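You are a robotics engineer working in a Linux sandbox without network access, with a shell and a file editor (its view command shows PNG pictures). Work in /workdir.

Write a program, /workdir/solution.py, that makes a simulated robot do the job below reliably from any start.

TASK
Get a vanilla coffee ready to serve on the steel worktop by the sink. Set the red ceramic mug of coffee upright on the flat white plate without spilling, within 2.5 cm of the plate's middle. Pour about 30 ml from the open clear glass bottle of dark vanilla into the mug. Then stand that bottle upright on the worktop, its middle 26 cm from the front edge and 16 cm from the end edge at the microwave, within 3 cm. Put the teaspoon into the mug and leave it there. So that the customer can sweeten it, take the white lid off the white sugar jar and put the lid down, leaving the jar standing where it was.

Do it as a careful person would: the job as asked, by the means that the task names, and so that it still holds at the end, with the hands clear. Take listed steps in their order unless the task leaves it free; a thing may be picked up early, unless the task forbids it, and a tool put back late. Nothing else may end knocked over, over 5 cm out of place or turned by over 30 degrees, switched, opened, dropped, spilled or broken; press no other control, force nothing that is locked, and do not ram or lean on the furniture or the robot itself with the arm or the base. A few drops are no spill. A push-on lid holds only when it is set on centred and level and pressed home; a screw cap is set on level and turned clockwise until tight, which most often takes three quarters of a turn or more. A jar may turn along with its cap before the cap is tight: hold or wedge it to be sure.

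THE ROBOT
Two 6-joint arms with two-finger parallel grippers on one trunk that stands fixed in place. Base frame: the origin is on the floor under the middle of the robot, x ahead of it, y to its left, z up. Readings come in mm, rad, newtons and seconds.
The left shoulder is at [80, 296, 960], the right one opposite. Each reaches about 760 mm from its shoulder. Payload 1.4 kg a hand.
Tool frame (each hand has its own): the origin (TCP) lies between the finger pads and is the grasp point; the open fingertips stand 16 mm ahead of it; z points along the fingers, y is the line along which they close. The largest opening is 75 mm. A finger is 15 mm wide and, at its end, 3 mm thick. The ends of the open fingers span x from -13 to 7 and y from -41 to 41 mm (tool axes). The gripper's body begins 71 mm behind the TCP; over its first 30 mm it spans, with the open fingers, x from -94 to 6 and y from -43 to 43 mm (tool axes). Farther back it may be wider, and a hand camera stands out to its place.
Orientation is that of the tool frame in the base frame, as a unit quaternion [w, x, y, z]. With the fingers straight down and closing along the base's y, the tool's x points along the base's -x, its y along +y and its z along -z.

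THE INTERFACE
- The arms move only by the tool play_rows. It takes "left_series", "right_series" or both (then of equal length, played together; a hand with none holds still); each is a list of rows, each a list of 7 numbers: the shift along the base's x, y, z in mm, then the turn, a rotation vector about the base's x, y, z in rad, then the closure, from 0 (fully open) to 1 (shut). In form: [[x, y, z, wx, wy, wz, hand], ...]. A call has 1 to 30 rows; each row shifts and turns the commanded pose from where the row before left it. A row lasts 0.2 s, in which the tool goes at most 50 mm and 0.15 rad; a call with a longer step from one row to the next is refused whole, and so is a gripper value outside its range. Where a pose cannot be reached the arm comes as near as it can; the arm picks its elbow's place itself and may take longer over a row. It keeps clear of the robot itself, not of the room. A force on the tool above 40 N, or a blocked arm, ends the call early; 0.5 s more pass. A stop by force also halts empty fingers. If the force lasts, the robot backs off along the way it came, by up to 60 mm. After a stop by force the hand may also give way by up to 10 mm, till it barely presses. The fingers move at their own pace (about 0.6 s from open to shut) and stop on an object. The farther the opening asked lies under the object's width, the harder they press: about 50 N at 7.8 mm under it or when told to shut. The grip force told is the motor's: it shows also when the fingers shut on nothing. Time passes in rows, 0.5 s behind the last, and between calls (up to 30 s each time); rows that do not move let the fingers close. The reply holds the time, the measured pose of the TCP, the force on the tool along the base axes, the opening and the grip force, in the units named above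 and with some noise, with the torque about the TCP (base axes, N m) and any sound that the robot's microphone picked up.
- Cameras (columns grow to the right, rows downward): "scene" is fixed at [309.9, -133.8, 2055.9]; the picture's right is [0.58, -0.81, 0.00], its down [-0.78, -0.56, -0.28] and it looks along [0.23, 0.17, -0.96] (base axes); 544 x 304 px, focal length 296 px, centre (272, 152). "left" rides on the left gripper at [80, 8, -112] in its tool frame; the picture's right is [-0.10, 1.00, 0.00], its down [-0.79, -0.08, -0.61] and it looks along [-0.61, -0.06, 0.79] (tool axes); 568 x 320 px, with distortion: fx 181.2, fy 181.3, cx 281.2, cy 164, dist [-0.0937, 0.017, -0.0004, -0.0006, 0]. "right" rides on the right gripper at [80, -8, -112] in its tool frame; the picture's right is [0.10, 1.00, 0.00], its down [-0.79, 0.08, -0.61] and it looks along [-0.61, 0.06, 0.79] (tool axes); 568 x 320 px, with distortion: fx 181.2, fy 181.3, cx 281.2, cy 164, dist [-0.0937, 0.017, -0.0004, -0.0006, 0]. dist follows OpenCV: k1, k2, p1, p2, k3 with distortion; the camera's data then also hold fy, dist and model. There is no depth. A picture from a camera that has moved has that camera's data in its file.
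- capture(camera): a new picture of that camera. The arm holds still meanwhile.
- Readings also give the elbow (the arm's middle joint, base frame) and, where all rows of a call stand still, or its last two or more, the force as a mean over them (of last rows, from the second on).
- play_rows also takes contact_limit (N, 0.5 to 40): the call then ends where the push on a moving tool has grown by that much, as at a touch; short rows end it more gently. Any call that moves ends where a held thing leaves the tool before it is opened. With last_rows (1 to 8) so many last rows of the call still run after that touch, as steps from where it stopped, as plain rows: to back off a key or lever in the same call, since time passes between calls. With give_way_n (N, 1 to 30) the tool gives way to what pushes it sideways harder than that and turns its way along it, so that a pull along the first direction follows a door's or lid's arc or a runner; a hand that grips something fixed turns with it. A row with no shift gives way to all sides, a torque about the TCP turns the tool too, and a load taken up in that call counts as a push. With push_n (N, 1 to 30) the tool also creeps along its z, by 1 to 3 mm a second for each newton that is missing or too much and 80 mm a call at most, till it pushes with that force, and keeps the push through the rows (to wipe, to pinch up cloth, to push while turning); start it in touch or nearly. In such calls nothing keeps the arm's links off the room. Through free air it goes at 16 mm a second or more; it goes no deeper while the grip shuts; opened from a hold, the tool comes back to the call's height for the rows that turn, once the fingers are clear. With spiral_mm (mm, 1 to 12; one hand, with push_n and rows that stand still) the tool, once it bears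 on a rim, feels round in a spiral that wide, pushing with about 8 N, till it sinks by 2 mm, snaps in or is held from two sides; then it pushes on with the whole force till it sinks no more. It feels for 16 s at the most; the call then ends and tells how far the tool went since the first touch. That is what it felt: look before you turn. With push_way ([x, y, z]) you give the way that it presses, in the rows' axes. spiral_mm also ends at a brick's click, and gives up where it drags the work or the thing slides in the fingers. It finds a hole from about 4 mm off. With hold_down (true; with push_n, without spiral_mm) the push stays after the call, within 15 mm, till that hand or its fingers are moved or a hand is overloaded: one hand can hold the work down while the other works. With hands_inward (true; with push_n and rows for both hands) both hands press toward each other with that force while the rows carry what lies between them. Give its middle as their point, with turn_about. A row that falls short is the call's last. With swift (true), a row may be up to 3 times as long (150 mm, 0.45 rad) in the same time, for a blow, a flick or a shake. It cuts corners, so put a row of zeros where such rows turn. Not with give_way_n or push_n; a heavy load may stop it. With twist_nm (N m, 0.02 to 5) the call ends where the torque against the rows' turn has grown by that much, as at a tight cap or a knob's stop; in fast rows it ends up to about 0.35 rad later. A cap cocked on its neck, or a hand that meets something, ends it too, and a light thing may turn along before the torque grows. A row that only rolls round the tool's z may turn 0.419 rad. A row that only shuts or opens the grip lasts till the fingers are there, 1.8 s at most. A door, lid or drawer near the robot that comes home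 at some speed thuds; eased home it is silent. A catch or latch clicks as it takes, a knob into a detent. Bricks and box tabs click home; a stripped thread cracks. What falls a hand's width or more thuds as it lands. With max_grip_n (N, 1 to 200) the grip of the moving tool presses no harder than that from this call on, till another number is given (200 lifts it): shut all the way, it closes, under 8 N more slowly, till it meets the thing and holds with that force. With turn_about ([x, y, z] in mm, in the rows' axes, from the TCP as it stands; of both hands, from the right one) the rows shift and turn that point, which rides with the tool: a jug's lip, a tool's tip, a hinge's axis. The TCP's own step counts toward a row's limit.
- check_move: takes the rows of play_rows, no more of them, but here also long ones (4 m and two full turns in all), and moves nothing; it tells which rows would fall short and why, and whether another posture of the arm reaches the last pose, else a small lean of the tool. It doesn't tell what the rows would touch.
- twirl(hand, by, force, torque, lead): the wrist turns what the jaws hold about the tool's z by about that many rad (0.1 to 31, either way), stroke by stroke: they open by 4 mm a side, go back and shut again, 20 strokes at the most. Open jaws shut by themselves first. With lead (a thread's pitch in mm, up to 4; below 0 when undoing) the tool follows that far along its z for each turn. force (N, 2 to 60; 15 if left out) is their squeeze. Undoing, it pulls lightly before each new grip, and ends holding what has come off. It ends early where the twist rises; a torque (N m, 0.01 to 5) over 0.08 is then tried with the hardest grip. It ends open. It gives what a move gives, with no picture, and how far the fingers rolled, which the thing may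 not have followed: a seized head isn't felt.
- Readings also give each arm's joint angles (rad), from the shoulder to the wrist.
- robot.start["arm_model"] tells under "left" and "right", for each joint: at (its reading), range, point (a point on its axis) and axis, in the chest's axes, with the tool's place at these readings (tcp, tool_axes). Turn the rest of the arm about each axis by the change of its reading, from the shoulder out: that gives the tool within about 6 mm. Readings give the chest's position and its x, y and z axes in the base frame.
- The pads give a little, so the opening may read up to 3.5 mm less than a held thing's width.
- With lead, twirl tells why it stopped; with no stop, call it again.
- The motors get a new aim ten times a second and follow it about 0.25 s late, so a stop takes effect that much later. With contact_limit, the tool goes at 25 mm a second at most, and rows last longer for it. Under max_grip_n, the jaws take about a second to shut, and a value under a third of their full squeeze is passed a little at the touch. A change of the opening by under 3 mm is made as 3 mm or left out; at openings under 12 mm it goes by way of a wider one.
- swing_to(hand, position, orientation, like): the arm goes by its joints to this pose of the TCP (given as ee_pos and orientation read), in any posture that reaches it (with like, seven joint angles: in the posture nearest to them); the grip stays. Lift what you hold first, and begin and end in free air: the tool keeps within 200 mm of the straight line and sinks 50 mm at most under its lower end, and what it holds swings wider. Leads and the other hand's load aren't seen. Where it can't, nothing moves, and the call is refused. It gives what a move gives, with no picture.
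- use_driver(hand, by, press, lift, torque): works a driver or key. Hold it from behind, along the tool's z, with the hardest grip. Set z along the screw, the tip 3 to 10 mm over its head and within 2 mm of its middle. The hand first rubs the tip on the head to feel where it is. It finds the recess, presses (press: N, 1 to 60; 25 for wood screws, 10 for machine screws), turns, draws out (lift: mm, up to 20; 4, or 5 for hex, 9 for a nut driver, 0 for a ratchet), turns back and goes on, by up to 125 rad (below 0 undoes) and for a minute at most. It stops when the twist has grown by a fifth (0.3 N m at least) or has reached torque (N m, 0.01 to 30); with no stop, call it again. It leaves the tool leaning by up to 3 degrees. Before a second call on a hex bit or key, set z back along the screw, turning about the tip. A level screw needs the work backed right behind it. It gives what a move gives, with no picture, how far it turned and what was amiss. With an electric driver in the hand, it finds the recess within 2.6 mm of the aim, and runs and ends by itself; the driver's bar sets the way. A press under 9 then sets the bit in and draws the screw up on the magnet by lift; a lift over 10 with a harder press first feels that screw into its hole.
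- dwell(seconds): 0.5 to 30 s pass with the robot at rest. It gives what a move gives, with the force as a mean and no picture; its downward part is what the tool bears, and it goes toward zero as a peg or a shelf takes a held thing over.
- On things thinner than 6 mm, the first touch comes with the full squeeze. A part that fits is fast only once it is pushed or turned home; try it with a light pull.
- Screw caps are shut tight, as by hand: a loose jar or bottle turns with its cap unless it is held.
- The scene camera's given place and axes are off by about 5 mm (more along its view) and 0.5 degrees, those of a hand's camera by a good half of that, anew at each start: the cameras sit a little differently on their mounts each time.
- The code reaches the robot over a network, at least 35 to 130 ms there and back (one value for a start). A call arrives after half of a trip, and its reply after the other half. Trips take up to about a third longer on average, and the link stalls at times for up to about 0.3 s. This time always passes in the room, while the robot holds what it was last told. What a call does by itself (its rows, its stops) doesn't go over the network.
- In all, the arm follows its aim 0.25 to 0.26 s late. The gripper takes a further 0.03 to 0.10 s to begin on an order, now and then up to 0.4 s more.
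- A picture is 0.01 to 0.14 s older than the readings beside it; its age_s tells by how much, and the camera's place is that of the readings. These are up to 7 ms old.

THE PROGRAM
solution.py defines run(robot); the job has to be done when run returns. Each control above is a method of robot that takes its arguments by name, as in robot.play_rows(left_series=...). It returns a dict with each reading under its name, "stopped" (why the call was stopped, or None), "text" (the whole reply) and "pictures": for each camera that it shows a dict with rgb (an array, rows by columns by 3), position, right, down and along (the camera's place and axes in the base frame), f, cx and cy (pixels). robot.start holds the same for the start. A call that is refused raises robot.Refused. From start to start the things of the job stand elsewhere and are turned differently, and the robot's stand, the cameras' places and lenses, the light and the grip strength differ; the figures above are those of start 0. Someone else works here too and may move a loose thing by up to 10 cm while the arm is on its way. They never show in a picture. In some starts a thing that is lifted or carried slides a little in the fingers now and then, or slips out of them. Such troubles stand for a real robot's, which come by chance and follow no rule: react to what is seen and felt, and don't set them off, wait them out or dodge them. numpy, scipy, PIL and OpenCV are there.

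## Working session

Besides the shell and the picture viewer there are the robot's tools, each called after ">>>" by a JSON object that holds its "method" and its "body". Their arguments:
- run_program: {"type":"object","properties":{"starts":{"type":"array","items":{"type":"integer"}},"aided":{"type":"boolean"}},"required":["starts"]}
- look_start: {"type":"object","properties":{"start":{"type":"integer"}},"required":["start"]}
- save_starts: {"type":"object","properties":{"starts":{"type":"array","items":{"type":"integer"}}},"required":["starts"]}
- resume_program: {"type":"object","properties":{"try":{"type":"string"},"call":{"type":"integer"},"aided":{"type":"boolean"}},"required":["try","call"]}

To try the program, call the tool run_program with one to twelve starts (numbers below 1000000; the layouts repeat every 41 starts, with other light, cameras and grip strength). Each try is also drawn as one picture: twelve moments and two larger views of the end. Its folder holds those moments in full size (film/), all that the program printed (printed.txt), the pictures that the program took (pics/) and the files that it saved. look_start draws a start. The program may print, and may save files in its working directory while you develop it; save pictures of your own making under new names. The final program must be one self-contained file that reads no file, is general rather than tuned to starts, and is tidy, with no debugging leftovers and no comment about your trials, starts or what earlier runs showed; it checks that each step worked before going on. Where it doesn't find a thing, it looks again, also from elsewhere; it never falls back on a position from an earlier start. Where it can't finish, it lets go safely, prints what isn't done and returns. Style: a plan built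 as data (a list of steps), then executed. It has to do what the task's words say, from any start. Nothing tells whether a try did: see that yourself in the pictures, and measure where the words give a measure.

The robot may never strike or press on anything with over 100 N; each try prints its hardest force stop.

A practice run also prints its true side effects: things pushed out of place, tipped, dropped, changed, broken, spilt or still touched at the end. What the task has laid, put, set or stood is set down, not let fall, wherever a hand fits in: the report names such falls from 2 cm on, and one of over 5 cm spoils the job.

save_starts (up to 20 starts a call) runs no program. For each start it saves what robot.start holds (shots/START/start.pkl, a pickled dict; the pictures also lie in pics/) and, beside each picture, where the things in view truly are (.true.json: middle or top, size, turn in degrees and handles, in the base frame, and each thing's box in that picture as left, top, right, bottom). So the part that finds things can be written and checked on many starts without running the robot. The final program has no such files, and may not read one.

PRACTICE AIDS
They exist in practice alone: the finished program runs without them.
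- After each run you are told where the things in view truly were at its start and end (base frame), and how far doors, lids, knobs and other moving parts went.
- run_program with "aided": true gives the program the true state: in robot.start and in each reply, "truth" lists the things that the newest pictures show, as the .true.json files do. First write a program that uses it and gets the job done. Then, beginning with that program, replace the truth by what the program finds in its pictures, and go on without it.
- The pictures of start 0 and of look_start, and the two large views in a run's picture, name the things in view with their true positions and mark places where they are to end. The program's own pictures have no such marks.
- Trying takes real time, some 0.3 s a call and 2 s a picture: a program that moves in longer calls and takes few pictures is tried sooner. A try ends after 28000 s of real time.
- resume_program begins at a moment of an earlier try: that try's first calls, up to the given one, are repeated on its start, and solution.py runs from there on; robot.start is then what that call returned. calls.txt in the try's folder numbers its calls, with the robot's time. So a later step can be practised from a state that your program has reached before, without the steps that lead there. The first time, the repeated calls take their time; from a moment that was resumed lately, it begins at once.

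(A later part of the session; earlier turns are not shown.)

```bash
cd /workdir; cat src/c_see.py
```

```text
# ---------------------------------------------------------------- pictures

TOP = 910.0     # the worktop's height


class Camera:
    """A camera and its errors: its turn and shift on the mount, then its arm's joint offsets."""

    def __init__(self, name, arm=None):
        self.name, self.arm = name, arm
        self.spread = np.array([0.2] * 3 + [2] * 3 + [0.6, 0.7, 0.9, 2, 2.5, 3] if arm else
                               [0.4] * 3 + [4, 4, 8])
        self.errors = np.zeros(len(self.spread))

    def correct(self, change):
        self.errors = self.errors + change
        if self.arm:
            self.arm.offsets = self.errors[6:]

    def locate(self, told):
        """The true pose for a told one, and how each error turns it and shifts it."""
        frames = []
        if self.arm:
            joints = solve_joints(self.name, told @ inv(self.arm.mount))[0] + self.arm.offsets
            frames = joint_frames(self.name, joints)
            told = frames[-1] @ self.arm.mount
        pose = told @ shift(*self.errors[3:6]) @ twist(self.errors[:3])
        axes = [frame[:3, axis] for frame, axis in zip(frames, JOINT_AXES)]
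        swings = [np.radians(np.cross(axis, origin(pose) - origin(frame)))
                  for axis, frame in zip(axes, frames)]
        return (pose, np.column_stack([pose[:3, :3], np.zeros((3, 3))] + axes),
                np.column_stack([np.zeros((3, 3)), pose[:3, :3]] + swings))


class View:
    """One picture with its camera's pose, its edges and its colours."""

    def __init__(self, camera, picture, screens):
        self.camera, self.told = camera, camera_pose(picture)
        self.focal = np.array([picture["f"], picture.get("fy", picture["f"])])
        self.centre = np.array([picture["cx"], picture["cy"]])
        self.lens = np.array(picture.get("dist", np.zeros(5)), float)
        self.rgb = picture["rgb"].astype(np.float32)
        self.height, self.width = self.rgb.shape[:2]
        self.locate()
        self.rays = self.pixel_rays(4)
        self.screened = self.range_map(screens)
        self.edges, self.colours = edge_map(self.rgb), colour_maps(self.rgb)
        self.segments = self.lines()
        self.shadows = {}       # thing: its range map

    def locate(self):
        self.pose, self.turns, self.shifts = self.camera.locate(self.told)

    def pixel_rays(self, step):
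        rows, across = np.mgrid[:self.height:step, :self.width:step] + (step - 1) / 2
        matrix = np.column_stack([np.vstack([np.diag(self.focal), (0, 0)]), (*self.centre, 1)])
        flat = cv2.undistortPointsIter(columns(across, rows).reshape(-1, 1, 2), matrix, self.lens,
                                       None, None, (cv2.TERM_CRITERIA_COUNT, 30, 0))
        rays = columns(*flat.reshape(*rows.shape, 2).transpose(2, 0, 1), 1)
        return rays / norm(rays, axis=-1, keepdims=True)

    def range_map(self, balls):
        """For every fourth pixel, how far it is to the nearest of the balls."""
        balls = placed(inv(self.pose), balls)
        balls = balls[norm(balls[:, :3], axis=1) > balls[:, 3] + 10]
        along = self.rays @ balls[:, :3].T
        hit = (along > 0) & ((balls[:, :3] ** 2).sum(1) - along ** 2 < (balls[:, 3] + 3) ** 2)
        ranges = np.where(hit, along, 1e4).min(-1, initial=1e4).astype(np.float32)
        return cv2.erode(cv2.morphologyEx(ranges, cv2.MORPH_OPEN, np.ones((5, 5))), np.ones((2, 2)))

    def project(self, points):
        """The pixel columns and rows of points that are given in the camera's frame."""
        depth = np.maximum(points[..., 2], 1)
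        x, y = np.clip(points[..., 0] / depth, -4, 4), np.clip(points[..., 1] / depth, -4, 4)
        k1, k2, p1, p2, k3 = self.lens
        square = x * x + y * y
        gain = 1 + square * (k1 + square * (k2 + square * k3)) + 2 * (p1 * y + p2 * x)
        return (self.focal[0] * (x * gain + p2 * square) + self.centre[0],
                self.focal[1] * (y * gain + p1 * square) + self.centre[1])

    def shows(self, points, across, rows, ranges):
        inside = (across > 2) & (across < self.width - 3) & (rows > 2) & (rows < self.height - 3)
        screen = ranges[np.clip(rows / 4, 0, ranges.shape[0] - 1).astype(int),
                        np.clip(across / 4, 0, ranges.shape[1] - 1).astype(int)]
        return inside & (points[..., 2] > 20) & (screen ** 2 > np.einsum("...i,...i", points, points))

    def lines(self):
        """The straight edges: their planes' normals, their middles' rays, their lengths in px."""
        focal = 1.1 * self.focal[0]
        half = np.array([self.width, self.height]) * (0.67 if self.lens.any() else 0.55)
        rows, across = np.mgrid[-half[1]:half[1], -half[0]:half[0]]
        grey = sampled(cv2.GaussianBlur(self.rgb.mean(2), (0, 0), 0.5),
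                       *self.project(columns(across, rows, focal)))
        light = np.log(grey + 25)
        detail = np.tanh(4 * (light - cv2.GaussianBlur(light, (0, 0), 6)))
        found = cv2.createLineSegmentDetector().detect((128 + 126 * detail).astype(np.uint8))[0]
        ends = (np.zeros((0, 2, 2)) if found is None else found.reshape(-1, 2, 2)) - half
        lengths = norm(ends[:, 0] - ends[:, 1], axis=1)
        rays = columns(ends[..., 0], ends[..., 1], focal)
        middles = rays.mean(1) / norm(rays.mean(1), axis=1, keepdims=True)
        normals = np.cross(rays[:, 0], rays[:, 1])
        keep = (lengths > 12) & self.shows(5000 * middles, *self.project(5000 * middles), self.screened)
        return normals[keep] / norm(normals[keep], axis=1, keepdims=True), middles[keep], lengths[keep]

    def squareness(self, slack):
        """The turn by which the straight edges miss the base's axes, and how firmly they tell it."""
        normals, middles, lengths = self.segments
        normals = normals @ self.pose[:3, :3].T
        sines = np.sqrt(np.maximum(1 - (middles @ self.pose[:3, :3].T) ** 2, 0.05))
        line, axis = np.arange(len(normals)), np.abs(normals / sines).argmin(1)
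        miss = np.degrees(normals / sines)[line, axis]
        slope = np.cross(normals, np.eye(3)[axis]) / sines[line, axis, None]
        weight = (np.minimum(lengths, 120) / 19 / (1 + (miss / np.hypot(slack, 15 / lengths)) ** 2)) ** 2
        doubt = inv(slope.T @ (slope * weight[:, None]) + 1e-6 * np.eye(3))
        return doubt @ slope.T @ (weight * miss), inv(doubt + 0.25 ** 2 * np.eye(3))


def sampled(image, across, rows):
    """The image's values at a two-dimensional array of places."""
    return cv2.remap(image, across.astype(np.float32), rows.astype(np.float32),
                     cv2.INTER_LINEAR, borderMode=cv2.BORDER_REPLICATE)


def edge_map(rgb):
    """Per pixel, the edge's strength times (cos, sin) of twice its normal's angle."""
    light = np.log(cv2.GaussianBlur(rgb, (0, 0), 0.6) + 20)
    dx, dy = (cv2.Scharr(light, cv2.CV_32F, *order) / 32 for order in ((1, 0), (0, 1)))
    doubled = np.dstack([(dx * dx - dy * dy).mean(2), (2 * dx * dy).mean(2)])
    strength = np.sqrt(norm(doubled, axis=2, keepdims=True)) + 1e-6
    sharp = doubled / (strength * (strength + 0.035))
    return 0.6 * sharp + 0.6 * cv2.GaussianBlur(sharp, (0, 0), 1.8)


def colour_maps(rgb):
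    """Per pixel, how well (0 to 1) it fits each colour's name."""
    smooth = cv2.GaussianBlur(rgb, (0, 0), 0.7) + 8
    level = smooth.mean(2)
    plain = (level > 50) & (level < 235)
    cast = np.median((smooth / level[..., None])[plain], axis=0) if plain.any() else np.ones(3)
    red, green, blue = np.log(smooth / cast.astype(np.float32)).transpose(2, 0, 1)
    light = np.log(level) - cv2.blur(np.log(level), (61, 61))
    speck = np.maximum(*(cv2.morphologyEx(np.log(level), kind, np.ones((13, 13)))
                         for kind in (cv2.MORPH_TOPHAT, cv2.MORPH_BLACKHAT)))

    def rising(value, low, high):
        return np.clip((value - low) / (high - low), 0, 1)

    tinted = rising(np.maximum(np.abs(red - green), np.abs(green - blue)), 0.12, 0.3)
    return {"red": rising(red - np.maximum(green, blue), 0.3, 0.7),
            "green": rising(green - np.maximum(red, blue), 0.15, 0.45),
            "beige": rising(green - blue, 0.04, 0.16) * (1 - rising(np.abs(red - green), 0.15, 0.3)),
            "white": rising(light, -0.3, 0.5) * (1 - tinted),
            "dark": rising(-light, 0.1, 0.8),
            "speck": cv2.GaussianBlur(rising(speck, 0.06, 0.25), (0, 0), 0.8)}


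# ---------------------------------------------------------------- the things' shapes

@dataclass(frozen=True)
class Round:
    """A thing that is round about its z, with its foot at z = 0."""
    profile: tuple          # (height, radius) from the foot up
    rims: tuple             # (height, radius) of circles that show from above
    bands: tuple            # (height, radius) of circles that show on the near side
    colour: str
    coloured: tuple         # between these heights
    weight: float = 0.0     # N

    @property
    def height(self):
        return self.profile[-1][0]

    @property
    def radius(self):
        return max(radius for _, radius in self.profile)

    def radius_at(self, height):
        return np.interp(height, *zip(*self.profile))

    def posts(self):
        """Upright cylinders that enclose it, as (x, y, top, radius)."""
        tops = (0.75 * self.height, self.height) if self.profile[-1][1] < 0.5 * self.radius else (self.height,)
        return columns(0, 0, tops, (self.radius, 0.7 * self.radius)[:len(tops)])

    def balls(self):
        """Balls that fill it."""
        size = min(self.radius, self.height / 2, 16)
        balls = []
        for height in np.linspace(size, self.height - size, int(np.ceil(self.height / size / 1.5))):
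            radius = self.radius_at(height + size / 2)
            for ring in np.arange(max(radius - size, 0), -1e-6, -2.5 * size):
                angles = np.linspace(0, 360, int(ring / 3.5) + 1, endpoint=False)
                balls.append(columns(ring * cos(angles), ring * sin(angles), height, min(size, radius)))
        return np.vstack(balls)

    def outline(self, eye, fine):
        """Points and tangents of the edges seen from the eye, and which of them face it."""
        toward, away, up = bearing(eye[:, :1], eye[:, 1:2]), norm(eye[:, :2], axis=1)[:, None], eye[:, 2:]
        parts = []
        count = int(self.height / 14 * fine) if self.height > 25 else 0
        heights = (np.arange(count) + 0.5) / max(count, 1) * self.height
        radii = self.radius_at(heights)
        slopes = (self.radius_at(heights + 2) - self.radius_at(heights - 2)) / 4
        graze = (radii + slopes * (up - heights)) / np.maximum(away, 1)
        for sign in (-1, 1):
            angle = toward + sign * np.degrees(np.arccos(np.clip(graze, -1, 1)))
            x, y = cos(angle), sin(angle)
            parts.append((columns(radii * x, radii * y, heights), columns(slopes * x, slopes * y, 1),
                          np.abs(graze) < 0.95))
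        for height, radius in self.rims + self.bands:
            count = int(np.clip(radius / 2.5, 8, 28) * fine)
            rim = (height, radius) in self.rims
            angle = np.linspace(-180, 180, count, endpoint=False) if rim else np.linspace(-70, 70, count // 2)
            x, y = cos(toward + angle), sin(toward + angle)
            facing = (away * cos(angle) > 1.3 * radius) | (rim & (up > height))
            parts.append((columns(radius * x, radius * y, height), columns(-y, x, 0), facing))
        return [np.concatenate(part, 1) for part in zip(*parts)]

    def patches(self, eye):
        """Points on its coloured surface, and points just beside it."""
        toward = bearing(eye[:, :1], eye[:, 1:2])
        if self.height < 25:
            heights, angles = combos([self.height], np.arange(0, 360, 45))
            on, off = 0.8 * self.radius, self.radius + 10
            beside = angles
        else:
            heights, angles = combos(np.linspace(*self.coloured, 3), [-40, -15, 15, 40])
            on, off = self.radius_at(heights), self.radius_at(heights) + 10
            beside = 90 * np.sign(angles)
        return (columns(on * cos(toward + angles), on * sin(toward + angles), heights),
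                columns(off * cos(toward + beside), off * sin(toward + beside), heights))


class Spoon:
    """The teaspoon: its bowl's middle is over the origin and its handle runs along -x."""
    # Along, half width and height of its edge, from the bowl's tip to the handle's end.
    edge = np.array([(22, 0, 10), (19, 7, 10), (10, 12.5, 9.5), (-3, 14.7, 9), (-16, 12.5, 9.5),
                     (-26, 5, 11.5), (-35, 2.7, 13), (-50, 3, 10.5), (-70, 3.3, 7), (-90, 4.2, 4),
                     (-112, 5.5, 2), (-118, 2, 2)], float)
    height, radius, colour, weight = 14, 15, "speck", 0.2

    def at(self, along):
        return np.array([np.interp(-along, -self.edge[:, 0], column) for column in self.edge.T]).T

    def posts(self):
        return np.array([(x, 0, 13, 8 if x < -20 else 15) for x in range(6, -118, -20)], float)

    def balls(self):
        along, width, height = self.at(np.array([12, 0, -12, *range(-28, -119, -11)])).T
        return columns(along, 0, np.maximum(height - 2, width * 0.8), np.maximum(width * 0.8, 4))

    def outline(self, eye, fine):
        along = np.concatenate([np.linspace(21, -23, 6 * fine), np.linspace(-34, -114, 7 * fine)])
        sides = np.array([(1, 1, 1), (1, -1, 1)])[:, None]
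        points = (self.at(along) * sides).reshape(-1, 3)
        tangents = ((self.at(along + 1) - self.at(along - 1)) * sides).reshape(-1, 3)
        return points, tangents / norm(tangents, axis=1)[:, None], np.ones((len(eye), len(points)))

    def patches(self, eye):
        on = [(16, 0), (7, 10), (7, -10), (-10, 10), (-10, -10), (-3, 0),
              (-35, 0), (-55, 0), (-75, 0), (-90, 0), (-102, 0), (-113, 0)]
        off = [(40, 0), (55, 0), (-138, 0), (-153, 0), (22, 30), (22, -30), (-20, 28), (-20, -28),
               (-60, 22), (-60, -22), (-105, 20), (-105, -20)]
        return (columns(along, across, self.at(along)[:, 2])
                for along, across in map(np.transpose, (on, off)))


JAR_BODY = ((0, 31), (5, 31.5), (42, 31.5), (57, 24.3), (85, 22.4), (118, 28.2))
SPOON_BOWL = Round(((0, 14), (7, 14)), (), (), "speck", (0, 7))
SHAPES = {
    "mug": Round(((0, 35), (6, 36), (95, 39.5)), ((95, 38),), ((1, 35),), "red", (15, 80), 4.0),
    "soap": Round(((0, 33), (123, 33), (141, 20), (153, 12), (190, 10)), (), ((0, 33),), "green", (8, 125)),
    "plate": Round(((0, 70), (20, 100)), ((19.5, 100),), (), "white", (0, 20)),
    "jar": Round(JAR_BODY + ((119.5, 33), (145, 33)), ((144.5, 32.5),), ((0, 31), (119.5, 33)),
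                 None, (90, 140), 2.2),
    "bowl": Round(((0, 36), (8, 36), (33, 62.5), (50, 69.5), (66, 75.5)), ((66, 75.5),), ((0, 36),),
                  None, (35, 62)),
    "bottle": Round(((0, 24), (4, 25), (90, 25), (110, 22), (128, 15), (140, 11.5), (154, 11.5)),
                    ((154, 11),), ((1, 24), (18.5, 25), (70, 25)), "beige", (25, 64), 1.8),
    "spoon": Spoon(),
    "cap": Round(((0, 14.5), (16, 14.5)), ((16, 14.5),), ((0, 14.5),), "dark", (0, 16)),
    "open jar": Round(JAR_BODY + ((135, 28.5),), ((135, 28),), ((0, 31),), None, (0, 0), 2.0),
    "lid": Round(((0, 33), (25.5, 33)), ((25, 32.5),), ((0, 33),), "white", (5, 22), 0.2),
}
MUG_RIM, MUG_FLOOR, PLATE_FLOOR, LID_SEAT = 95.0, 7.0, 9.0, 119.5      # heights
HANDLE_POSTS = np.array([(50, 0, 88, 11), (66, 0, 88, 11)], float)      # in the mug's frame
HANDLE_BALLS = np.array([(50, 0, 80, 9), (66, 0, 72, 9), (70, 0, 55, 9), (62, 0, 36, 9), (47, 0, 26, 9)], float)


def eye_in(local):
    """Where the camera is in a thing's frame, given that frame's poses in the camera's."""
    return -np.einsum("nij,ni->nj", local[:, :3, :3], origin(local))


def colour_fit(view, shape, poses, ranges):
    """How much better the shape's colour fits on it than beside it (up to 1), at each pose."""
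    if not shape.colour:
        return np.zeros(len(poses))
    local = inv(view.pose) @ poses
    on, off = (placed(local, patch) for patch in shape.patches(eye_in(local)))
    colour, pixels = view.colours[shape.colour], view.project(on)
    contrast = sampled(colour, *pixels) - sampled(colour, *view.project(off))
    return (contrast * view.shows(on, *pixels, ranges)).mean(1)


def edge_fit(view, shape, poses, ranges, fine=1):
    """The share of the shape's outline that lies on edges, and the share that would show."""
    local = inv(view.pose) @ poses
    points, tangents, facing = shape.outline(eye_in(local), fine)
    ahead, points = placed(local, points + tangents), placed(local, points)
    across, rows = view.project(points)
    dx, dy = np.subtract(view.project(ahead), (across, rows))
    edge = sampled(view.edges, across, rows)
    fit = (edge[..., 0] * (dy * dy - dx * dx) - edge[..., 1] * 2 * dx * dy) / (dx * dx + dy * dy + 1e-9)
    weight = facing * view.shows(points, across, rows, ranges) / np.maximum(facing.sum(1), 1)[:, None]
    return (weight * fit).sum(1), weight.sum(1)


def best_fit(score, spread, rounds=6, count=120):
    """The parameters that score best, sought by narrowing a cloud of trials around zero."""
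    random = np.random.default_rng(0)
    middle, cloud = np.zeros(len(spread)), np.diag(np.square(spread, dtype=float))
    for _ in range(rounds):
        trials = random.multivariate_normal(middle, cloud, count)
        best = trials[np.argsort(-score(trials))[:count // 8]]
        cloud = 0.8 * (best - middle).T @ (best - middle) / len(best) + 0.03 * cloud
        middle = best.mean(0)
    return middle


def worktop_edge(views, axis, places, span):
    """Where the plain worktop begins, going inward through the places along x or y (axis 0, 1)."""
    along, inward = np.meshgrid(np.linspace(*span, 80), places, indexing="ij")
    grid = columns(inward, along, TOP) if axis == 0 else columns(along, inward, TOP)
    votes = np.zeros(len(places))
    for view in views:
        points = placed(inv(view.pose), grid)
        pixels = view.project(points)
        light = np.log(sampled(view.rgb, *pixels).mean(2) + 15)
        step = np.tanh(ndimage.gaussian_filter1d(light, 1.5, axis=1, order=1) / 0.03)
        shown = view.shows(points, *pixels, view.screened)
        line = (step * shown).sum(0) / (shown.sum(0) + 15)
        beyond = np.roll(ndimage.maximum_filter1d(np.abs(line), 25), -20)
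        votes += ndimage.gaussian_filter1d(np.maximum(np.maximum(line, -0.6 * line) - beyond, 0), 2)
    return places[votes.argmax()]


def mug_bore(depth):
    """The mug's inner radius at a depth under its rim."""
    return 35.7 - 0.035 * depth


def coffee_depth(view, mug):
    """How far under the rim the dark coffee meets the mug's pale far wall."""
    eye = origin(inv(mug) @ view.pose)
    depth, angle = np.meshgrid(np.arange(15, 70, 0.2), bearing(*-eye[:2]) + np.linspace(-35, 35, 29))
    wall = columns(mug_bore(depth) * cos(angle), mug_bore(depth) * sin(angle), MUG_RIM - depth)
    at_rim = wall + (eye - wall) * (depth / (eye[2] - wall[..., 2]))[..., None]
    shown = norm(at_rim[..., :2], axis=-1) < mug_bore(0) - 2
    light = np.sqrt(sampled(view.rgb, *view.project(placed(inv(view.pose) @ mug, wall))).mean(2))
    fall = np.median(-ndimage.gaussian_filter1d(light, 6, axis=1, order=1) * shown, axis=0)
    fall = ndimage.gaussian_filter1d(fall, 3)
    if fall.max() < 0.02:
        raise Trouble("the coffee's level does not show")
    return depth[0, fall.argmax()]
```

```bash
cd /workdir; cat src/d_world.py
```

```text
# ---------------------------------------------------------------- what stands where

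# The things in the order in which they are sought, with the least score that counts as seen.
LEAST = {"plate": 0.4, "mug": 0.35, "soap": 0.22, "jar": 0.22, "open jar": 0.2, "bowl": 0.22,
         "bottle": 0.17, "lid": 0.25, "spoon": 0.45, "cap": 0.25}
LANDMARKS = ("plate", "mug", "soap", "jar", "bottle")


@dataclass(eq=False)
class Thing:
    """A thing for as long as it stays in one place."""
    name: str
    pose: np.ndarray
    seen: bool = False      # whether pictures bear this place out

    @property
    def shape(self):
        return SHAPES[self.name]

    @property
    def middle(self):
        return origin(self.pose @ shift(z=self.shape.height / 2))

    @property
    def upright(self):
        return self.pose[2, 2] > 0.9

    def balls(self):
        return placed(self.pose, self.shape.balls())


class World:
    """Keeps the cameras' errors and the things' places in agreement with the pictures."""

    def __init__(self, robot, arms):
        self.robot, self.arms = robot, arms
        self.cameras = {name: Camera(name, arms.get(name)) for name in ("scene", *arms)}
        self.views = []         # the latest pictures
        self.things = {}        # by name; what a hand holds is not among them
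        self.corner = None      # where the worktop's front edge meets its end edge

    def take(self, camera):
        picture = self.robot.capture(camera=camera)["pictures"][camera]
        return View(self.cameras[camera], picture, np.vstack([arm.balls() for arm in self.arms.values()]))

    def put(self, name, pose, seen=False):
        self.things[name] = Thing(name, pose, seen)

    def other(self, arm):
        return next(other for other in self.arms.values() if other is not arm)

    def on_worktop(self, x, y, margin):
        """Whether places lie this far inside the flat part between the microwave and the sink."""
        depth, length = x - self.corner[0], self.corner[1] - y
        return ((depth > margin) & (depth < 570 - margin) & (length > margin) &
                ((length < 760 - margin) | (depth < 80 - margin)))

    def find_corner(self):
        front = worktop_edge(self.views, 0, np.arange(200, 700, 2.0), (-400, 200))
        end = worktop_edge(self.views, 1, np.arange(820, 0, -2.0), (front + 10, front + 400))
        self.corner = np.array([front, end])

    def find_all(self, names):
        """Seeks the things all over the worktop, and corrects the cameras by what they show."""
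        before, sightings = self.things, []
        self.things = {name: thing for name, thing in before.items() if name not in names}
        self.adjust([], (4, 3, 2, 1.5, 1, 0.7, 0.5, 0.4))
        self.find_corner()
        for name in (name for name in LEAST if name in names):
            pose, score = self.search(name, self.corner + (0, -850), self.corner + (610, 0))
            if name in before and name != "spoon":
                pose[:3, :3] = before[name].pose[:3, :3]
            self.put(name, pose, score > LEAST[name])
            thing = self.things[name]
            if thing.seen and name in LANDMARKS:
                steps = [(view, self.sight(thing, view)) for view in self.views]
                sightings += [(thing, view, placed(inv(view.pose), thing.middle[None] + step)[0])
                              for view, step in steps if step is not None]
                self.adjust(sightings, (0.5, 0.4, 0.4))
        self.find_corner()
        self.find_handle()

    def adjust(self, sightings, slacks):
        """Corrects the cameras and the things' places together, by robust least squares."""
        cameras = list(self.cameras.values())
        ends = np.cumsum([0] + [len(camera.errors) for camera in cameras])
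        slots = {camera: slice(*ends[index:index + 2]) for index, camera in enumerate(cameras)}
        things = list(dict.fromkeys(thing for thing, _, _ in sightings))
        spread = np.concatenate([camera.spread for camera in cameras] + [np.full(2 * len(things), 15.0)])
        for slack in slacks:
            errors = np.concatenate([camera.errors for camera in cameras] + [np.zeros(2 * len(things))])
            terms = []
            for view in self.views:
                slope = np.zeros((3, len(spread)))
                slope[:, slots[view.camera]] = view.turns
                terms.append((slope, *view.squareness(slack)))
            for thing, view, sighting in sightings:
                ray = view.pose[:3, :3] @ sighting
                slope = np.zeros((3, len(spread)))
                slope[:, slots[view.camera]] = view.shifts + np.radians(np.cross(view.turns.T, ray).T)
                slope[:2, ends[-1] + 2 * things.index(thing):][:, :2] = -np.eye(2)
                miss, firm = origin(view.pose) + ray - thing.middle, firmness(view, thing, ray)
                terms.append((slope, miss, firm / (1 + miss @ firm @ miss / 9)))
            change = -np.linalg.solve(
                np.diag(spread ** -2) + sum(slope.T @ firm @ slope for slope, _, firm in terms),
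                errors / spread ** 2 + sum(slope.T @ firm @ miss for slope, miss, firm in terms))
            for camera in cameras:
                camera.correct(change[slots[camera]])
            for thing, step in zip(things, change[ends[-1]:].reshape(-1, 2)):
                thing.pose = shift(*step) @ thing.pose
            for view in self.views:
                view.locate()

    def ranges(self, view, name):
        """The view's range map of the arms and of all things but the named one."""
        others = [thing for thing in self.things.values() if thing.name != name]
        for thing in others:
            if thing not in view.shadows:
                view.shadows[thing] = view.range_map(thing.balls())
        shadows = np.min([view.screened + 1e4] + [view.shadows[thing] for thing in others], axis=0)
        if SHAPES[name].radius < 20:        # a small thing is lost next to a large one's outline
            shadows = cv2.erode(shadows, np.ones((3, 3))) - 60
        return np.minimum(view.screened, shadows)

    def shown(self, thing, view):
        """The share of the thing that the view would show."""
        return edge_fit(view, thing.shape, thing.pose[None], self.ranges(view, thing.name))[1][0]

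    def scorer(self, name, views, fine=1):
        """A function that tells how well the views bear out the thing at each of some poses."""
        shape, ranges = SHAPES[name], [self.ranges(view, name) for view in views]

        def score(poses):
            fit, shown = np.sum([edge_fit(view, shape, poses, screen, fine)
                                 for view, screen in zip(views, ranges)], axis=0)
            colour = sum(colour_fit(view, shape, poses, screen) for view, screen in zip(views, ranges))
            share = 0.67 if name == "spoon" else 0.33
            inside = self.on_worktop(poses[:, 0, 3], poses[:, 1, 3], -5) | (name != "spoon")
            return inside * 1.5 * ((1 - share) * fit + share * colour) / (0.7 * shown + 0.1 + 0.3 * len(views))
        return score

    def search(self, name, low, high):
        """The best pose for a thing between two corners of the worktop, and its score."""
        shape, score = SHAPES[name], self.scorer(name, self.views)
        x, y = combos(*(np.arange(start, end, 6.0) for start, end in zip(low, high)))
        poses, free = shift(x, y, TOP), self.on_worktop(x, y, -5)
        for other in self.things.values():
            distance = apart(poses, other.pose)
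            if (name, other.name) == ("mug", "plate"):
                poses[distance < 80, 2, 3] += PLATE_FLOOR
            elif other.name not in (name, "spoon") and other.pose[2, 3] < TOP + 2:
                free &= distance > 0.8 * (shape.radius + other.shape.radius)
        poses = poses[free]
        if shape.colour:
            probe = SPOON_BOWL if name == "spoon" else shape
            colour = sum(colour_fit(view, probe, poses, self.ranges(view, name)) for view in self.views)
            poses = poses[np.argsort(-colour)[:120 if name == "spoon" else 2000]]
        if name == "spoon":
            poses = (poses[:, None] @ turn(2, np.arange(0, 360, 6))).reshape(-1, 4, 4)
        scores = np.concatenate([score(part) for part in np.array_split(poses, len(poses) // 2000 + 1)])
        found = []
        for _ in range(4):
            pose = poses[scores.argmax()]
            scores[apart(poses, pose) < 20] = -1
            found.append(self.polish(name, self.views, pose))
        return max(found, key=lambda pair: pair[1])

    def polish(self, name, views, pose):
        """The best pose close to the given one, and its score."""
        score = self.scorer(name, views, 2)

        def moved(trials):
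            return shift(*trials.T[:2]) @ pose @ turn(2, trials.T[2] * (name == "spoon"))
        pose = moved(best_fit(lambda trials: score(moved(trials)), [4] * 3, 4, 64))
        return pose, score(pose[None])[0]

    def sight(self, thing, view, spread=5.0):
        """The step from the thing's place to where this one view puts it; None if it does not show."""
        ranges, shape = self.ranges(view, thing.name), thing.shape

        def score(steps):
            poses = shift(*steps.T) @ thing.pose
            fit, shown = edge_fit(view, shape, poses, ranges, 2)
            return (fit / np.maximum(shown, 0.6) + 0.3 * colour_fit(view, shape, poses, ranges)
                    - 0.004 * ((steps / spread) ** 2).sum(1))
        if self.shown(thing, view) < 0.55:
            return None
        step = best_fit(score, [spread] * 3)
        return step if score(step[None])[0] > 0.3 else None

    def close_up(self, thing, view):
        """The thing's pose as the hand with this camera will meet it; None if it does not show."""
        step = self.sight(thing, view)
        if step is None:
            return None
        firm = firmness(view, thing, thing.middle - origin(view.pose))
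        return shift(*np.linalg.solve(firm + np.eye(3) / 9, firm @ step)) @ thing.pose

    def find_handle(self):
        """Turns the mug to where red stands out from its body."""
        mug, angles = self.things["mug"], np.arange(0, 360, 5)
        votes = 0.1 * cos(angles)
        for view in self.views:
            points = placed(inv(view.pose) @ mug.pose @ turn(2, angles), HANDLE_BALLS[:, :3])
            pixels = view.project(points)
            red = sampled(view.colours["red"], *pixels) * view.shows(points, *pixels, view.screened)
            votes += (red - np.maximum(np.roll(red, 5, 0), np.roll(red, -5, 0))).mean(1).clip(0)
        mug.pose = mug.pose @ turn(2, angles[votes.argmax()])

    def recheck(self, thing):
        """Follows a thing by the latest pictures; tells whether it is no longer where it was."""
        name, place = thing.name, origin(thing.pose)[:2]
        views = [view for view in self.views if self.shown(thing, view) > 0.5]
        if not views:
            return False
        pose, score = self.polish(name, views, thing.pose)
        if score < 1.5 * LEAST[name]:
            elsewhere, better = self.search(name, place - 125, place + 125)
            if better > max(1.3 * score, LEAST[name]):
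                pose, score = elsewhere, better
                if name != "spoon":
                    pose[:3, :3] = thing.pose[:3, :3]
        was_seen, thing.seen = thing.seen, score > LEAST[name]
        if thing.seen and apart(pose, thing.pose) > (8 if was_seen else 0):
            self.put(name, pose, True)
        return thing.seen and apart(pose, thing.pose) > 8

    def look(self):
        """Looks with all cameras; tells whether anything was moved."""
        self.views = [self.take(camera) for camera in self.cameras]
        moved = [self.recheck(thing) for thing in list(self.things.values()) if thing.upright]
        if "mug" in self.things:
            self.find_handle()
        return any(moved)

    def glance(self, name, camera):
        """Like look, but one camera's picture will do if it plainly shows the thing in its place."""
        thing, view = self.things[name], self.take(camera)
        if self.shown(thing, view) > 0.5:
            pose, score = self.polish(name, [view], thing.pose)
            if score > 1.5 * LEAST[name] and apart(pose, thing.pose) < 8:
                self.views = [view]
                return False
        return self.look()

    def latest(self, camera):
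        return next(view for view in self.views if view.camera.name == camera)


def firmness(view, thing, ray):
    """How firmly a sighting along this ray fixes a thing: well across the ray, less along it."""
    distance = norm(ray)
    pixel = distance / view.focal[0]
    across = np.hypot(0.5 * pixel, 0.7)
    along = np.hypot(0.5 * pixel / thing.shape.radius, 0.015) * distance
    lengthwise = np.outer(ray, ray) / distance ** 2
    return (np.eye(3) - lengthwise) / across ** 2 + lengthwise / along ** 2
```

```bash
cd /workdir; cat src/e_plan.py
```

```text
# ---------------------------------------------------------------- keeping clear

COMFORT, TIGHT = 25.0, 6.0      # clearance that is ample, and the least that is accepted
NO_WAY = -1000.0                # the merit of what cannot be done
HOME = (25, -35, 90, 82, -20, 12)       # the left arm's joints when it is out of the way


def mirrored(side, joints):
    """The left arm's joints, for either arm."""
    sign = SIDES[side]
    return np.array(joints, float) * (sign, 1, 1, 1, sign, sign)


def fittings(corner):
    """Boxes around the room's fittings as (low corner, high corner); the first is the worktop."""
    front, end = corner
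    far = 3000
    return np.array([((front - 5, -far, 0), (far, far, TOP)),
                     ((front + 80, -far, 0), (far, end - 775, TOP + 6)),            # sink's rim
                     ((front + 300, end - 1120, 0), (far, end - 980, TOP + 380)),   # tap
                     ((front, -far, 0), (far, end - 1350, TOP + 300)),              # beyond the sink
                     ((front - 40, end + 15, 0), (far, far, TOP + 15)),             # trolley
                     ((front + 135, end + 90, 0), (far, far, TOP + 230)),           # microwave
                     ((front + 590, -far, 0), (far, far, far)),                     # wall
                     ((-far, -far, 0), (140, far, 905)),                            # robot's stand
                     ((-far, -40, 0), (0, 40, far))], np.float32)                   # its mast


def box_gap(points, box):
    outside = [np.maximum(low - values, values - high) for values, low, high in zip(points, *box)]
    return np.sqrt(sum(np.maximum(gap, 0) ** 2 for gap in outside)) + np.minimum(np.max(outside, 0), 0)


def post_gap(points, post):
    x, y, top, radius = post
    beside, above = np.sqrt((points[0] - x) ** 2 + (points[1] - y) ** 2) - radius, points[2] - top
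    return np.where((beside > 0) & (above > 0), np.sqrt(beside ** 2 + above ** 2), np.maximum(beside, above))


def ball_gaps(balls, others):
    """For each set of balls, its least distance from the other balls."""
    gaps = cdist(balls[..., :3].reshape(-1, 3), others[:, :3]) - others[:, 3]
    return (gaps.min(1).reshape(balls.shape[:-1]) - balls[..., 3]).min(-1)


def sight_gaps(eyes, targets, balls):
    """For each eye, by how much the balls miss its lines of sight to the targets."""
    lines = targets - eyes[:, None]
    lengths = norm(lines, axis=-1, keepdims=True)
    toward = balls[..., :3] - eyes[:, None]
    along = (lines / lengths) @ toward.swapaxes(-1, -2)
    nearest = np.clip(along, 0, lengths)
    squares = (toward ** 2).sum(-1)[:, None] - 2 * nearest * along + nearest ** 2
    return (np.sqrt(np.maximum(squares, 0)) - balls[..., None, :, 3]).min((1, 2), initial=1e3)


def posts_of(world, skip):
    """Upright cylinders around all things but the named one."""
    posts = [placed(thing.pose, thing.shape.posts()) for thing in world.things.values() if thing.name != skip]
    if "mug" in world.things:
        posts.append(placed(world.things["mug"].pose, HANDLE_POSTS))
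    return np.vstack(posts).astype(np.float32)


class Space:
    """The room that one arm has with this opening and load; the thing named by skip does not count."""

    def __init__(self, world, arm, opening, load=NO_BALLS, skip=None):
        self.arm, self.opening, self.load = arm, opening, load
        self.boxes, self.posts = fittings(world.corner), posts_of(world, skip)
        self.others = world.other(arm).balls()

    def gaps(self, joints, touching=True):
        """The clearance at each set of joints; fingers and load may be touching the worktop."""
        balls = arm_balls(self.arm.side, joints, self.opening, self.load)
        *points, radii = np.moveaxis(balls, -1, 0).astype(np.float32)
        over = 2 * (box_gap(points, self.boxes[0]) - radii)
        if touching:
            over = over[:, len(finger_balls(0)):balls.shape[1] - len(self.load)]
        gaps = np.full_like(radii, 1e3)
        for box in self.boxes[1:]:
            gaps = np.minimum(gaps, box_gap(points, box))
        for post in self.posts:
            gaps = np.minimum(gaps, post_gap(points, post))
        return np.min([(gaps - radii).min(1), over.min(1), ball_gaps(balls, self.others)], axis=0)

    def comfort(self, poses):
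        """For tool poses, the lesser of clearance and room in the joints."""
        joints, room = solve_joints(self.arm.side, poses, self.arm.offsets)
        comfort = np.where(room > 0.3, np.minimum(TIGHT + 2 * room, COMFORT), NO_WAY)
        within = np.flatnonzero(comfort > 0)
        for start in range(0, len(within), 400):
            part = within[start:start + 400]
            comfort[part] = np.minimum(comfort[part], self.gaps(joints[part]))
        return comfort

    def merit(self, ways):
        """How good each row of tool poses is: its least comfort, less a toll for a bent wrist."""
        joints, room = solve_joints(self.arm.side, ways, self.arm.offsets)
        comfort = np.where((room > 0.3).all(-1), COMFORT, NO_WAY)
        for index in range(ways.shape[-3]):
            alive = comfort >= TIGHT
            comfort[alive] = np.minimum(comfort[alive], self.comfort(ways[alive][:, index]))
        toll = np.abs(joints[..., 4:]).mean(-2) @ (0.04, 0.01)
        return np.where(comfort >= TIGHT, comfort - toll, NO_WAY)


def route(start, goal, nodes, scale, clearance, wanted, dislike):
    """The best way from start to goal through some of the nodes, as closely spaced states."""
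    least = np.clip(clearance(np.array([start, goal])).min(), -20, TIGHT) - 2

    def leg(first, second):
        return np.linspace(first, second, int(norm((second - first) * scale) / 12) + 3)[1:]

    def toll(gaps):
        return 1 + 8 * np.maximum(1 - gaps / wanted, 0) ** 2

    def cheapest(nodes, neighbours):
        """The nodes of the cheapest way from the first to the last; legs are tested as they come up."""
        lengths = cdist(nodes * scale, nodes * scale)
        near = lengths <= np.sort(lengths, axis=0)[min(neighbours, len(nodes) - 1)]
        plain = (near | near.T) * (lengths * (1 + np.add.outer(dislike(nodes), dislike(nodes)) / 2) + 20)
        tolls, tested = toll(np.maximum(clearance(nodes), 0)) / 2, set()
        costs = plain * np.add.outer(tolls, tolls)
        for _ in range(400):
            before, way = dijkstra(csr_array(costs), indices=0, return_predecessors=True)[1], [len(nodes) - 1]
            while way[0] > 0:
                way.insert(0, before[way[0]])
            if way[0] < 0:
                break
            untested = set(zip(way, way[1:])) - tested
            if not untested:
                return nodes[way]
            tested |= untested
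            for pair in untested:
                gaps = clearance(leg(*nodes[list(pair)])[:-1])
                costs[pair] = plain[pair] * toll(gaps).mean() * (gaps.min() > least)
        raise Trouble("no free way was found")

    if clearance(leg(start, goal)).min() > wanted:
        return leg(start, goal)
    way = cheapest(np.vstack([start, nodes[clearance(nodes) > TIGHT + 4][:600], goal]), 20)
    way = cheapest(way, len(way))
    return np.vstack([leg(*pair) for pair in zip(way, way[1:])])


def scattered(start, goal, spread, count):
    """Random states around the way from start to goal."""
    random = np.random.default_rng(0)
    return (start + np.clip(random.uniform(-0.3, 1.3, (count, 1)), 0, 1) * (goal - start)
            + random.normal(size=(count, len(spread))) * spread * random.uniform(0.1, 1.3, (count, 1)))


def ways_out(tool):
    """Steps upward and backward from a tool's pose, which help a route out of a tight place."""
    back, up = combos((0, 30, 70, 120), (0, 25, 60, 110, 170))
    radial = bearing(*origin(tool)[:2])
    return np.vstack([columns(-back * cos(angle), -back * sin(angle), up)[1:]
                      for angle in (bearing(*tool[:2, 2]), radial)])


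def free_route(space, goal):
    """Joints along a way for an arm that is free to turn its hand."""
    arm = space.arm
    exits = [solve_joints(arm.side, shift(*ways_out(tool).T) @ tool)[0]
             for tool in (arm.pose, tool_pose(arm.side, goal))]
    nodes = np.clip(np.vstack(exits + [scattered(arm.joints, goal, (15, 22, 22, 25, 20, 20), 900)]),
                    LOWEST + arm.offsets + (2, 2, 20, 2, 2, 2), HIGHEST + arm.offsets - (2, 2, 15, 2, 2, 2))
    return route(arm.joints, goal, nodes, np.array([8, 7, 7, 4, 3, 2]),
                 partial(space.gaps, touching=False), 50, lambda joints: np.zeros(len(joints)))


def level_route(space, goal):
    """Tool poses along a low way on which the held thing stays upright, to a pose of the tool."""
    arm = space.arm
    grasp = turn(2, -heading(arm.grasp.tool)) @ arm.grasp.tool
    ends = (tool_pose(arm.side, arm.target), goal)
    first, last = (np.append(origin(tool @ inv(grasp)), heading(tool)) for tool in ends)

    def tools(states):
        return shift(*states.T[:3]) @ turn(2, states.T[3]) @ grasp
    floor = min(first[2], last[2])
    nodes = np.vstack([state + columns(*ways_out(tool).T, 0) for state, tool in zip((first, last), ends)]
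                      + [scattered(first, last, (110, 110, 130, 25), 2000)])
    nodes[:, 2] = np.maximum(nodes[:, 2], floor)
    return tools(route(first, last, nodes, np.array([1, 1, 1, 2]),
                       lambda states: space.comfort(tools(states)), 22,
                       lambda states: (states[:, 2] - floor) / 50))


# ---------------------------------------------------------------- ways to hold the things

@dataclass(frozen=True, eq=False)
class Grasp:
    """How a hand takes a thing; the poses are the tool's, in the thing's frame."""
    tool: np.ndarray
    standoff: np.ndarray    # where the last look is taken and the straight approach begins
    lifted: np.ndarray      # where the thing is lifted to, and lowered from
    opening: float
    width: tuple            # the least and the most that the shut fingers may read
    cost: float
    all_round: bool = True  # whether it fits from any side

    def moved(self, pose):
        return replace(self, tool=pose @ self.tool, standoff=pose @ self.standoff, lifted=pose @ self.lifted)

    def way(self):
        return np.concatenate([straight(self.tool, self.standoff, 4), [self.lifted]])


def side_grasp(pitch, height, ahead, back, up, width, cost, opening=WIDEST):
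    """Takes a round thing from its side, with its axis so far ahead of the TCP."""
    tool = shift(-ahead, 0, height) @ aimed(0, pitch)
    stretched = pitch < 15
    return Grasp(tool, shift(-back, 0, up) @ tool, shift(-15 * stretched, 0, 22) @ tool, opening, width, cost)


def rim_grasp(pitch, depth, side, cost):
    """Pinches the mug's wall, one finger inside but well above the coffee."""
    chord = depth / np.tan(np.radians(pitch)) + 13 * sin(pitch)
    width = 39 - np.sqrt(35.5 ** 2 - chord ** 2 / 4)
    corner = shift(chord / 2 - 13 * sin(pitch), side * (39 - width / 2), MUG_RIM - depth)
    tool = corner @ aimed(0, pitch) @ shift(-7, 0, -16)
    return Grasp(tool, shift(-45, 0, 55) @ tool, shift(z=28) @ tool, width + 22, (1.5, width + 8), cost)


def handle_grasp(pitch, cost):
    """Pinches the upper bow of the mug's handle."""
    tool = shift(63, 0, 63) @ aimed(180, pitch)
    return Grasp(tool, shift(50, 0, 25) @ tool, shift(z=28) @ tool, 50, (4, 22), cost, False)


def spoon_grasp(pitch, yaw, cost):
    """Takes the spoon's handle with the fingertips on the worktop; at yaw 180 the bowl is behind."""
    tool = shift(-85) @ turn(2, yaw) @ shift(3 - 9 * (pitch > 75)) @ aimed(0, pitch) @ shift(-7, 0, -16)
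    return Grasp(tool, shift(z=45) @ tool @ shift(z=-15), shift(z=28) @ tool, 30, (1.5, 15), cost, False)


HOLDING = side_grasp(25, 50, 9, 62, 12, (55, 67), 0)
POURING = [side_grasp(pitch, height, 0, back, up, (42, 54), cost + (up > 50))
           for pitch, height, cost in ((22, 65, 0), (28, 58, 1), (17, 75, 2))
           for back, up in ((65, 12), (35, 105))]
AT_FULL_STRETCH = [side_grasp(pitch, height, ahead, 55, 5, (34, 54), 4 + ahead / 3)
                   for pitch, height in ((10, 89), (3, 105)) for ahead in (0, 10, 18)]
BY_THE_NECK = [side_grasp(pitch, height, ahead, 50 * cos(pitch), 50 * sin(abs(pitch)), (18, 32), cost, 55)
               for pitch, height, ahead, cost in ((60, 153, 8, 3), (45, 152, 7, 3), (30, 150, 6, 4),
                                                  (10, 146, 6, 6), (-6, 143, 12, 9))]
GRASPS = {
    "mug": [rim_grasp(pitch, depth, side, cost) for side in (-1, 1)
            for pitch, depth, cost in ((50, 24, 0), (65, 24, 1), (35, 22, 2), (25, 19, 7))] +
           [handle_grasp(35, 3), handle_grasp(24, 4)],
    "bottle": POURING + AT_FULL_STRETCH + BY_THE_NECK,
    "spoon": [spoon_grasp(pitch, yaw, cost) for yaw in (180, 0)
              for pitch, cost in ((90, 0), (80, 0), (70, 1), (55, 2), (42, 4))],
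    "jar": [HOLDING],
    "open jar": [HOLDING],
    "lid": [side_grasp(pitch, 19, 5, 62, 25, (58, 70), cost) for pitch, cost in ((50, 0), (42, 1), (60, 1))],
}
SPINS = turn(2, np.arange(0, 360, 7.5))
UNSPUN = np.where(np.arange(len(SPINS)), NO_WAY, COMFORT)       # merits that allow no spin


def load_balls(name, tool):
    """The balls of a held thing in the tool frame, given the tool's pose in the thing's."""
    balls = SHAPES[name].balls()
    return placed(inv(tool), np.vstack([balls, HANDLE_BALLS]) if name == "mug" else balls)


# ---------------------------------------------------------------- choosing how to do it

Choice = namedtuple("Choice", "merit arm grasp")
Pouring = namedtuple("Pouring", "merit tools lookout")      # tools: the poses for given tilts
TILTS = np.array([0, 30, 55, 75, 90, 108])      # of the bottle, from upright to emptied
RIM_CLEARANCE = 112                             # the spoon's rise from the mug's floor to over its rim


def blend(first, second):
    """The merit of doing two things: mostly that of the worse one."""
    return 0.85 * np.minimum(first, second) + 0.15 * np.maximum(first, second)


def possible(merit):
    return merit > NO_WAY / 10


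def reach(world, name, poses, arm, grasp):
    """How well a hand can take or leave a thing, at each of its poses and with each spin."""
    ways = poses[..., None, None, :, :] @ SPINS[:, None] @ grasp.way()
    return Space(world, arm, grasp.opening, skip=name).merit(ways)


def takings(world, name):
    """The hands and grasps that can take a thing where it is, with their merits by spin."""
    for arm, grasp in product(world.arms.values(), GRASPS[name]):
        merits = reach(world, name, world.things[name].pose, arm, grasp)
        merits = merits if grasp.all_round else np.minimum(merits, UNSPUN)
        if possible(merits.max()):
            yield merits, arm, grasp


def choose(world, name, use):
    """The best hand and grasp to take a thing; use tells their merit for what is to follow."""
    best = Choice(NO_WAY, None, None)
    for merits, arm, grasp in takings(world, name):
        merits = blend(merits, use(arm, grasp)) - grasp.cost
        if merits.max() > best.merit:
            best = Choice(merits.max(), arm, grasp.moved(SPINS[merits.argmax()]))
    return best


def free_spots(world, name, pose):
    """Poses on the worktop, the nearest first, and the spins with which a thing has room there."""
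    x, y = combos(world.corner[0] + np.arange(0, 500, 30), world.corner[1] - np.arange(0, 800, 30))
    spots = shift(x, y, TOP) @ turn(2, bearing(*pose[:2, 0]))
    spots = spots[np.argsort(apart(spots, pose))]
    posts = SHAPES[name].posts()
    own = placed(spots[:, None] @ SPINS, np.vstack([posts, HANDLE_POSTS]) if name == "mug" else posts)
    gaps = ball_gaps(own * (1, 1, 0, 1), posts_of(world, name) * (1, 1, 0, 1))
    clear = (gaps > 25) & world.on_worktop(own[..., 0], own[..., 1], own[..., 3] + 20).all(-1)
    some = np.flatnonzero(clear.any(1))[:120]
    return spots[some], clear[some]


def relay(world, name, pose, firsts, use):
    """Where best to set a thing down, after one of the first takings, so as to take it anew for a use."""
    spots, clear = free_spots(world, name, pose)
    at_spots = cache(partial(reach, world, name, spots))
    spun = np.add.outer(range(len(SPINS)), range(len(SPINS))) % len(SPINS)
    there = onward = np.full(clear.shape, NO_WAY)
    for merits, arm, grasp in firsts:
        there = np.maximum(there, blend(merits, at_spots(arm, grasp)[:, spun]).max(2) - grasp.cost)
    for arm, grasp in product(world.arms.values(), GRASPS[name]):
        if possible(np.max(use(arm, grasp))):
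            merits = at_spots(arm, grasp)
            merits = merits.max(1, keepdims=True) if grasp.all_round else merits
            onward = np.maximum(onward, blend(merits, np.max(use(arm, grasp))) - grasp.cost)
    merits = np.where(clear, blend(there, onward), NO_WAY)
    spot, spin = np.unravel_index(np.argmax(merits - apart(spots, pose)[:, None] / 100), merits.shape)
    return merits[spot, spin], spots[spot] @ SPINS[spin]


def pour_tools(mug, grasp, facing, side, rise, tilt):
    """Tool poses that tip the bottle over the mug toward a side of the hand, which keeps facing one way."""
    tipped = (turn(1, tilt) @ turn(2, side - heading(grasp.tool))
              @ shift(z=-SHAPES["bottle"].height) @ grasp.tool)
    back = np.interp(tilt, TILTS, (105, 58, 16, 13, 12, 10))
    up = np.interp(tilt, TILTS, (100, 105, 82, 66, 57, 52)) + rise * np.interp(tilt, (20, 55), (1, 0))
    way = facing - bearing(tipped[..., 0, 2], tipped[..., 1, 2])
    return shift(*origin(mug)) @ turn(2, way) @ shift(-back, 0, MUG_RIM + up) @ tipped


def lookouts(world, arm):
    """Postures in which the arm's camera looks into the mug: merits, joints, eyes and targets."""
    yaw, pitch, roll, across, down, distance = np.random.default_rng(0).uniform(
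        (-110, -10, -118, -1.15, -0.55, 140), (110, 90, 118, 1.15, 0.55, 400), (120000, 6)).T
    cameras = aimed(yaw, pitch, roll) @ arm.mount
    rays = np.einsum("nij,nj->ni", cameras[:, :3, :3], columns(across, down, 1))
    rays /= norm(rays, axis=1, keepdims=True)
    mug = origin(world.things["mug"].pose)
    cameras[:, :3, 3] = mug + (0, 0, MUG_RIM) - distance[:, None] * rays
    steep = np.degrees(np.arctan2(45 - distance * rays[:, 2], 34 + distance * norm(rays[:, :2], axis=1)))
    merits = COMFORT - (distance - 140) / 18 - ((steep - 51) / 4) ** 2
    joints, room = solve_joints(arm.side, cameras @ inv(arm.mount), arm.offsets)
    good = np.flatnonzero((steep > 41) & (steep < 60) & (room > 3))[:1500]
    good = good[Space(world, arm, WIDEST).gaps(joints[good], touching=False) > 20]
    far_wall = np.array([(34, 0, 50), (28, 20, 50), (28, -20, 50), (35, 0, 70.0)])
    targets = placed(shift(*mug) @ turn(2, bearing(*rays[good, :2].T)), far_wall)
    hands = arm_balls(arm.side, joints[good], WIDEST)[:, :len(finger_balls(0)) + 12]
    clear = sight_gaps(origin(cameras[good]), targets, hands) > 10
    return merits[good][clear], joints[good][clear], origin(cameras[good])[clear], targets[clear]


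def plan_pour(world, watching, arm, grasp):
    """The best way to pour so that the stream misses the fingers and the other hand can watch."""
    best, watcher, mug = Pouring(NO_WAY, None, None), world.other(arm), world.things["mug"].pose
    views, postures, eyes, targets = watching[watcher]
    if origin(grasp.tool)[2] > 85 or not len(views):
        return best
    ways = np.array(combos(np.arange(-100, 101, 10), (-58, -45, 45, 58), (0, 60, 120)))
    tools = pour_tools(mug, grasp, *ways[..., None], TILTS)
    space = Space(world, arm, 50, load_balls("bottle", grasp.tool), "bottle")
    space.others = arm_balls(watcher.side, mirrored(watcher.side, HOME), WIDEST)
    merits = space.merit(tools) - ways[2] / 40
    for index in np.argsort(-merits):
        if not possible(merits[index]) or blend(merits[index], views.max()) < best.merit + 1:
            break
        balls = arm_balls(arm.side, solve_joints(arm.side, tools[index])[0], 50, space.load)
        sight = sight_gaps(eyes, targets, balls[2:].reshape(-1, 4))
        scores = np.where(sight > 6, views - np.maximum(16 - sight, 0), NO_WAY)
        some = np.argsort(-scores)[:40]
        gaps = ball_gaps(arm_balls(watcher.side, postures[some], WIDEST), balls.reshape(-1, 4))
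        scores = blend(merits[index], np.where(gaps > 20, scores[some] - np.maximum(35 - gaps, 0) / 2, NO_WAY))
        if scores.max() > best.merit:
            best = Pouring(scores.max(), partial(pour_tools, mug, grasp, *ways[:, index]),
                           postures[some[scores.argmax()]])
    return best


def leaning(way, lean, spin):
    """The spoon's pose in the mug's frame, its tip on the floor and its handle leaning that way."""
    return (turn(2, way) @ shift(z=MUG_FLOOR + 44) @ turn(1, lean) @ turn(2, spin)
            @ shift(z=-44 / cos(lean)) @ turn(1, 90) @ shift(-22, 0, -10))


def dippings(world, arm, grasp):
    """The merits of putting the spoon into the mug in many poses, and those poses."""
    way, lean, spin = combos(np.arange(0, 360, 15), (8, 16, 24), np.arange(0, 360, 20))
    spoons = shift(*origin(world.things["mug"].pose)) @ leaning(way, lean, spin)
    tools = spoons @ grasp.tool
    ways = np.stack([tools, shift(z=RIM_CLEARANCE / 2) @ tools, shift(z=RIM_CLEARANCE) @ tools,
                     spoons @ grasp.standoff], 1)
    return Space(world, arm, grasp.opening, skip="spoon").merit(ways), spoons


def plan_opening(world):
    """Where the jar is to stand, how one hand holds it there and how the other takes its lid."""
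    jar = world.things["jar"].pose
    places = np.concatenate([[jar], free_spots(world, "jar", jar)[0][:80]])
    holds = {arm: reach(world, "jar", places, arm, HOLDING) for arm in world.arms.values()}
    movable = np.max([blend(hold, hold[0]).max(1) for hold in holds.values()], axis=0)
    tolls = apart(places, jar) / 50 + 12 + np.maximum(12 - movable, 0)
    tolls[0] = 0
    best, opposite = (NO_WAY,), len(SPINS) // 2
    for holder, grasp in product(holds, GRASPS["lid"]):
        puller, grasp = world.other(holder), grasp.moved(shift(z=LID_SEAT))
        pulls = reach(world, "jar", places, puller, grasp)
        for askew in range(-2, 3):
            merits = blend(holds[holder], np.roll(pulls, -opposite - askew, 1))
            merits -= grasp.cost + askew ** 2 + tolls[:, None]
            place, spin = np.unravel_index(merits.argmax(), merits.shape)
            if merits.max() > best[0]:
                best = (merits.max(), places[place], Choice(merits.max(), holder, HOLDING.moved(SPINS[spin])),
                        Choice(merits.max(), puller, grasp.moved(SPINS[spin] @ SPINS[opposite + askew])))
    if not possible(best[0]):
        raise Trouble("the two hands cannot meet at the jar")
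    return best[1:]
```

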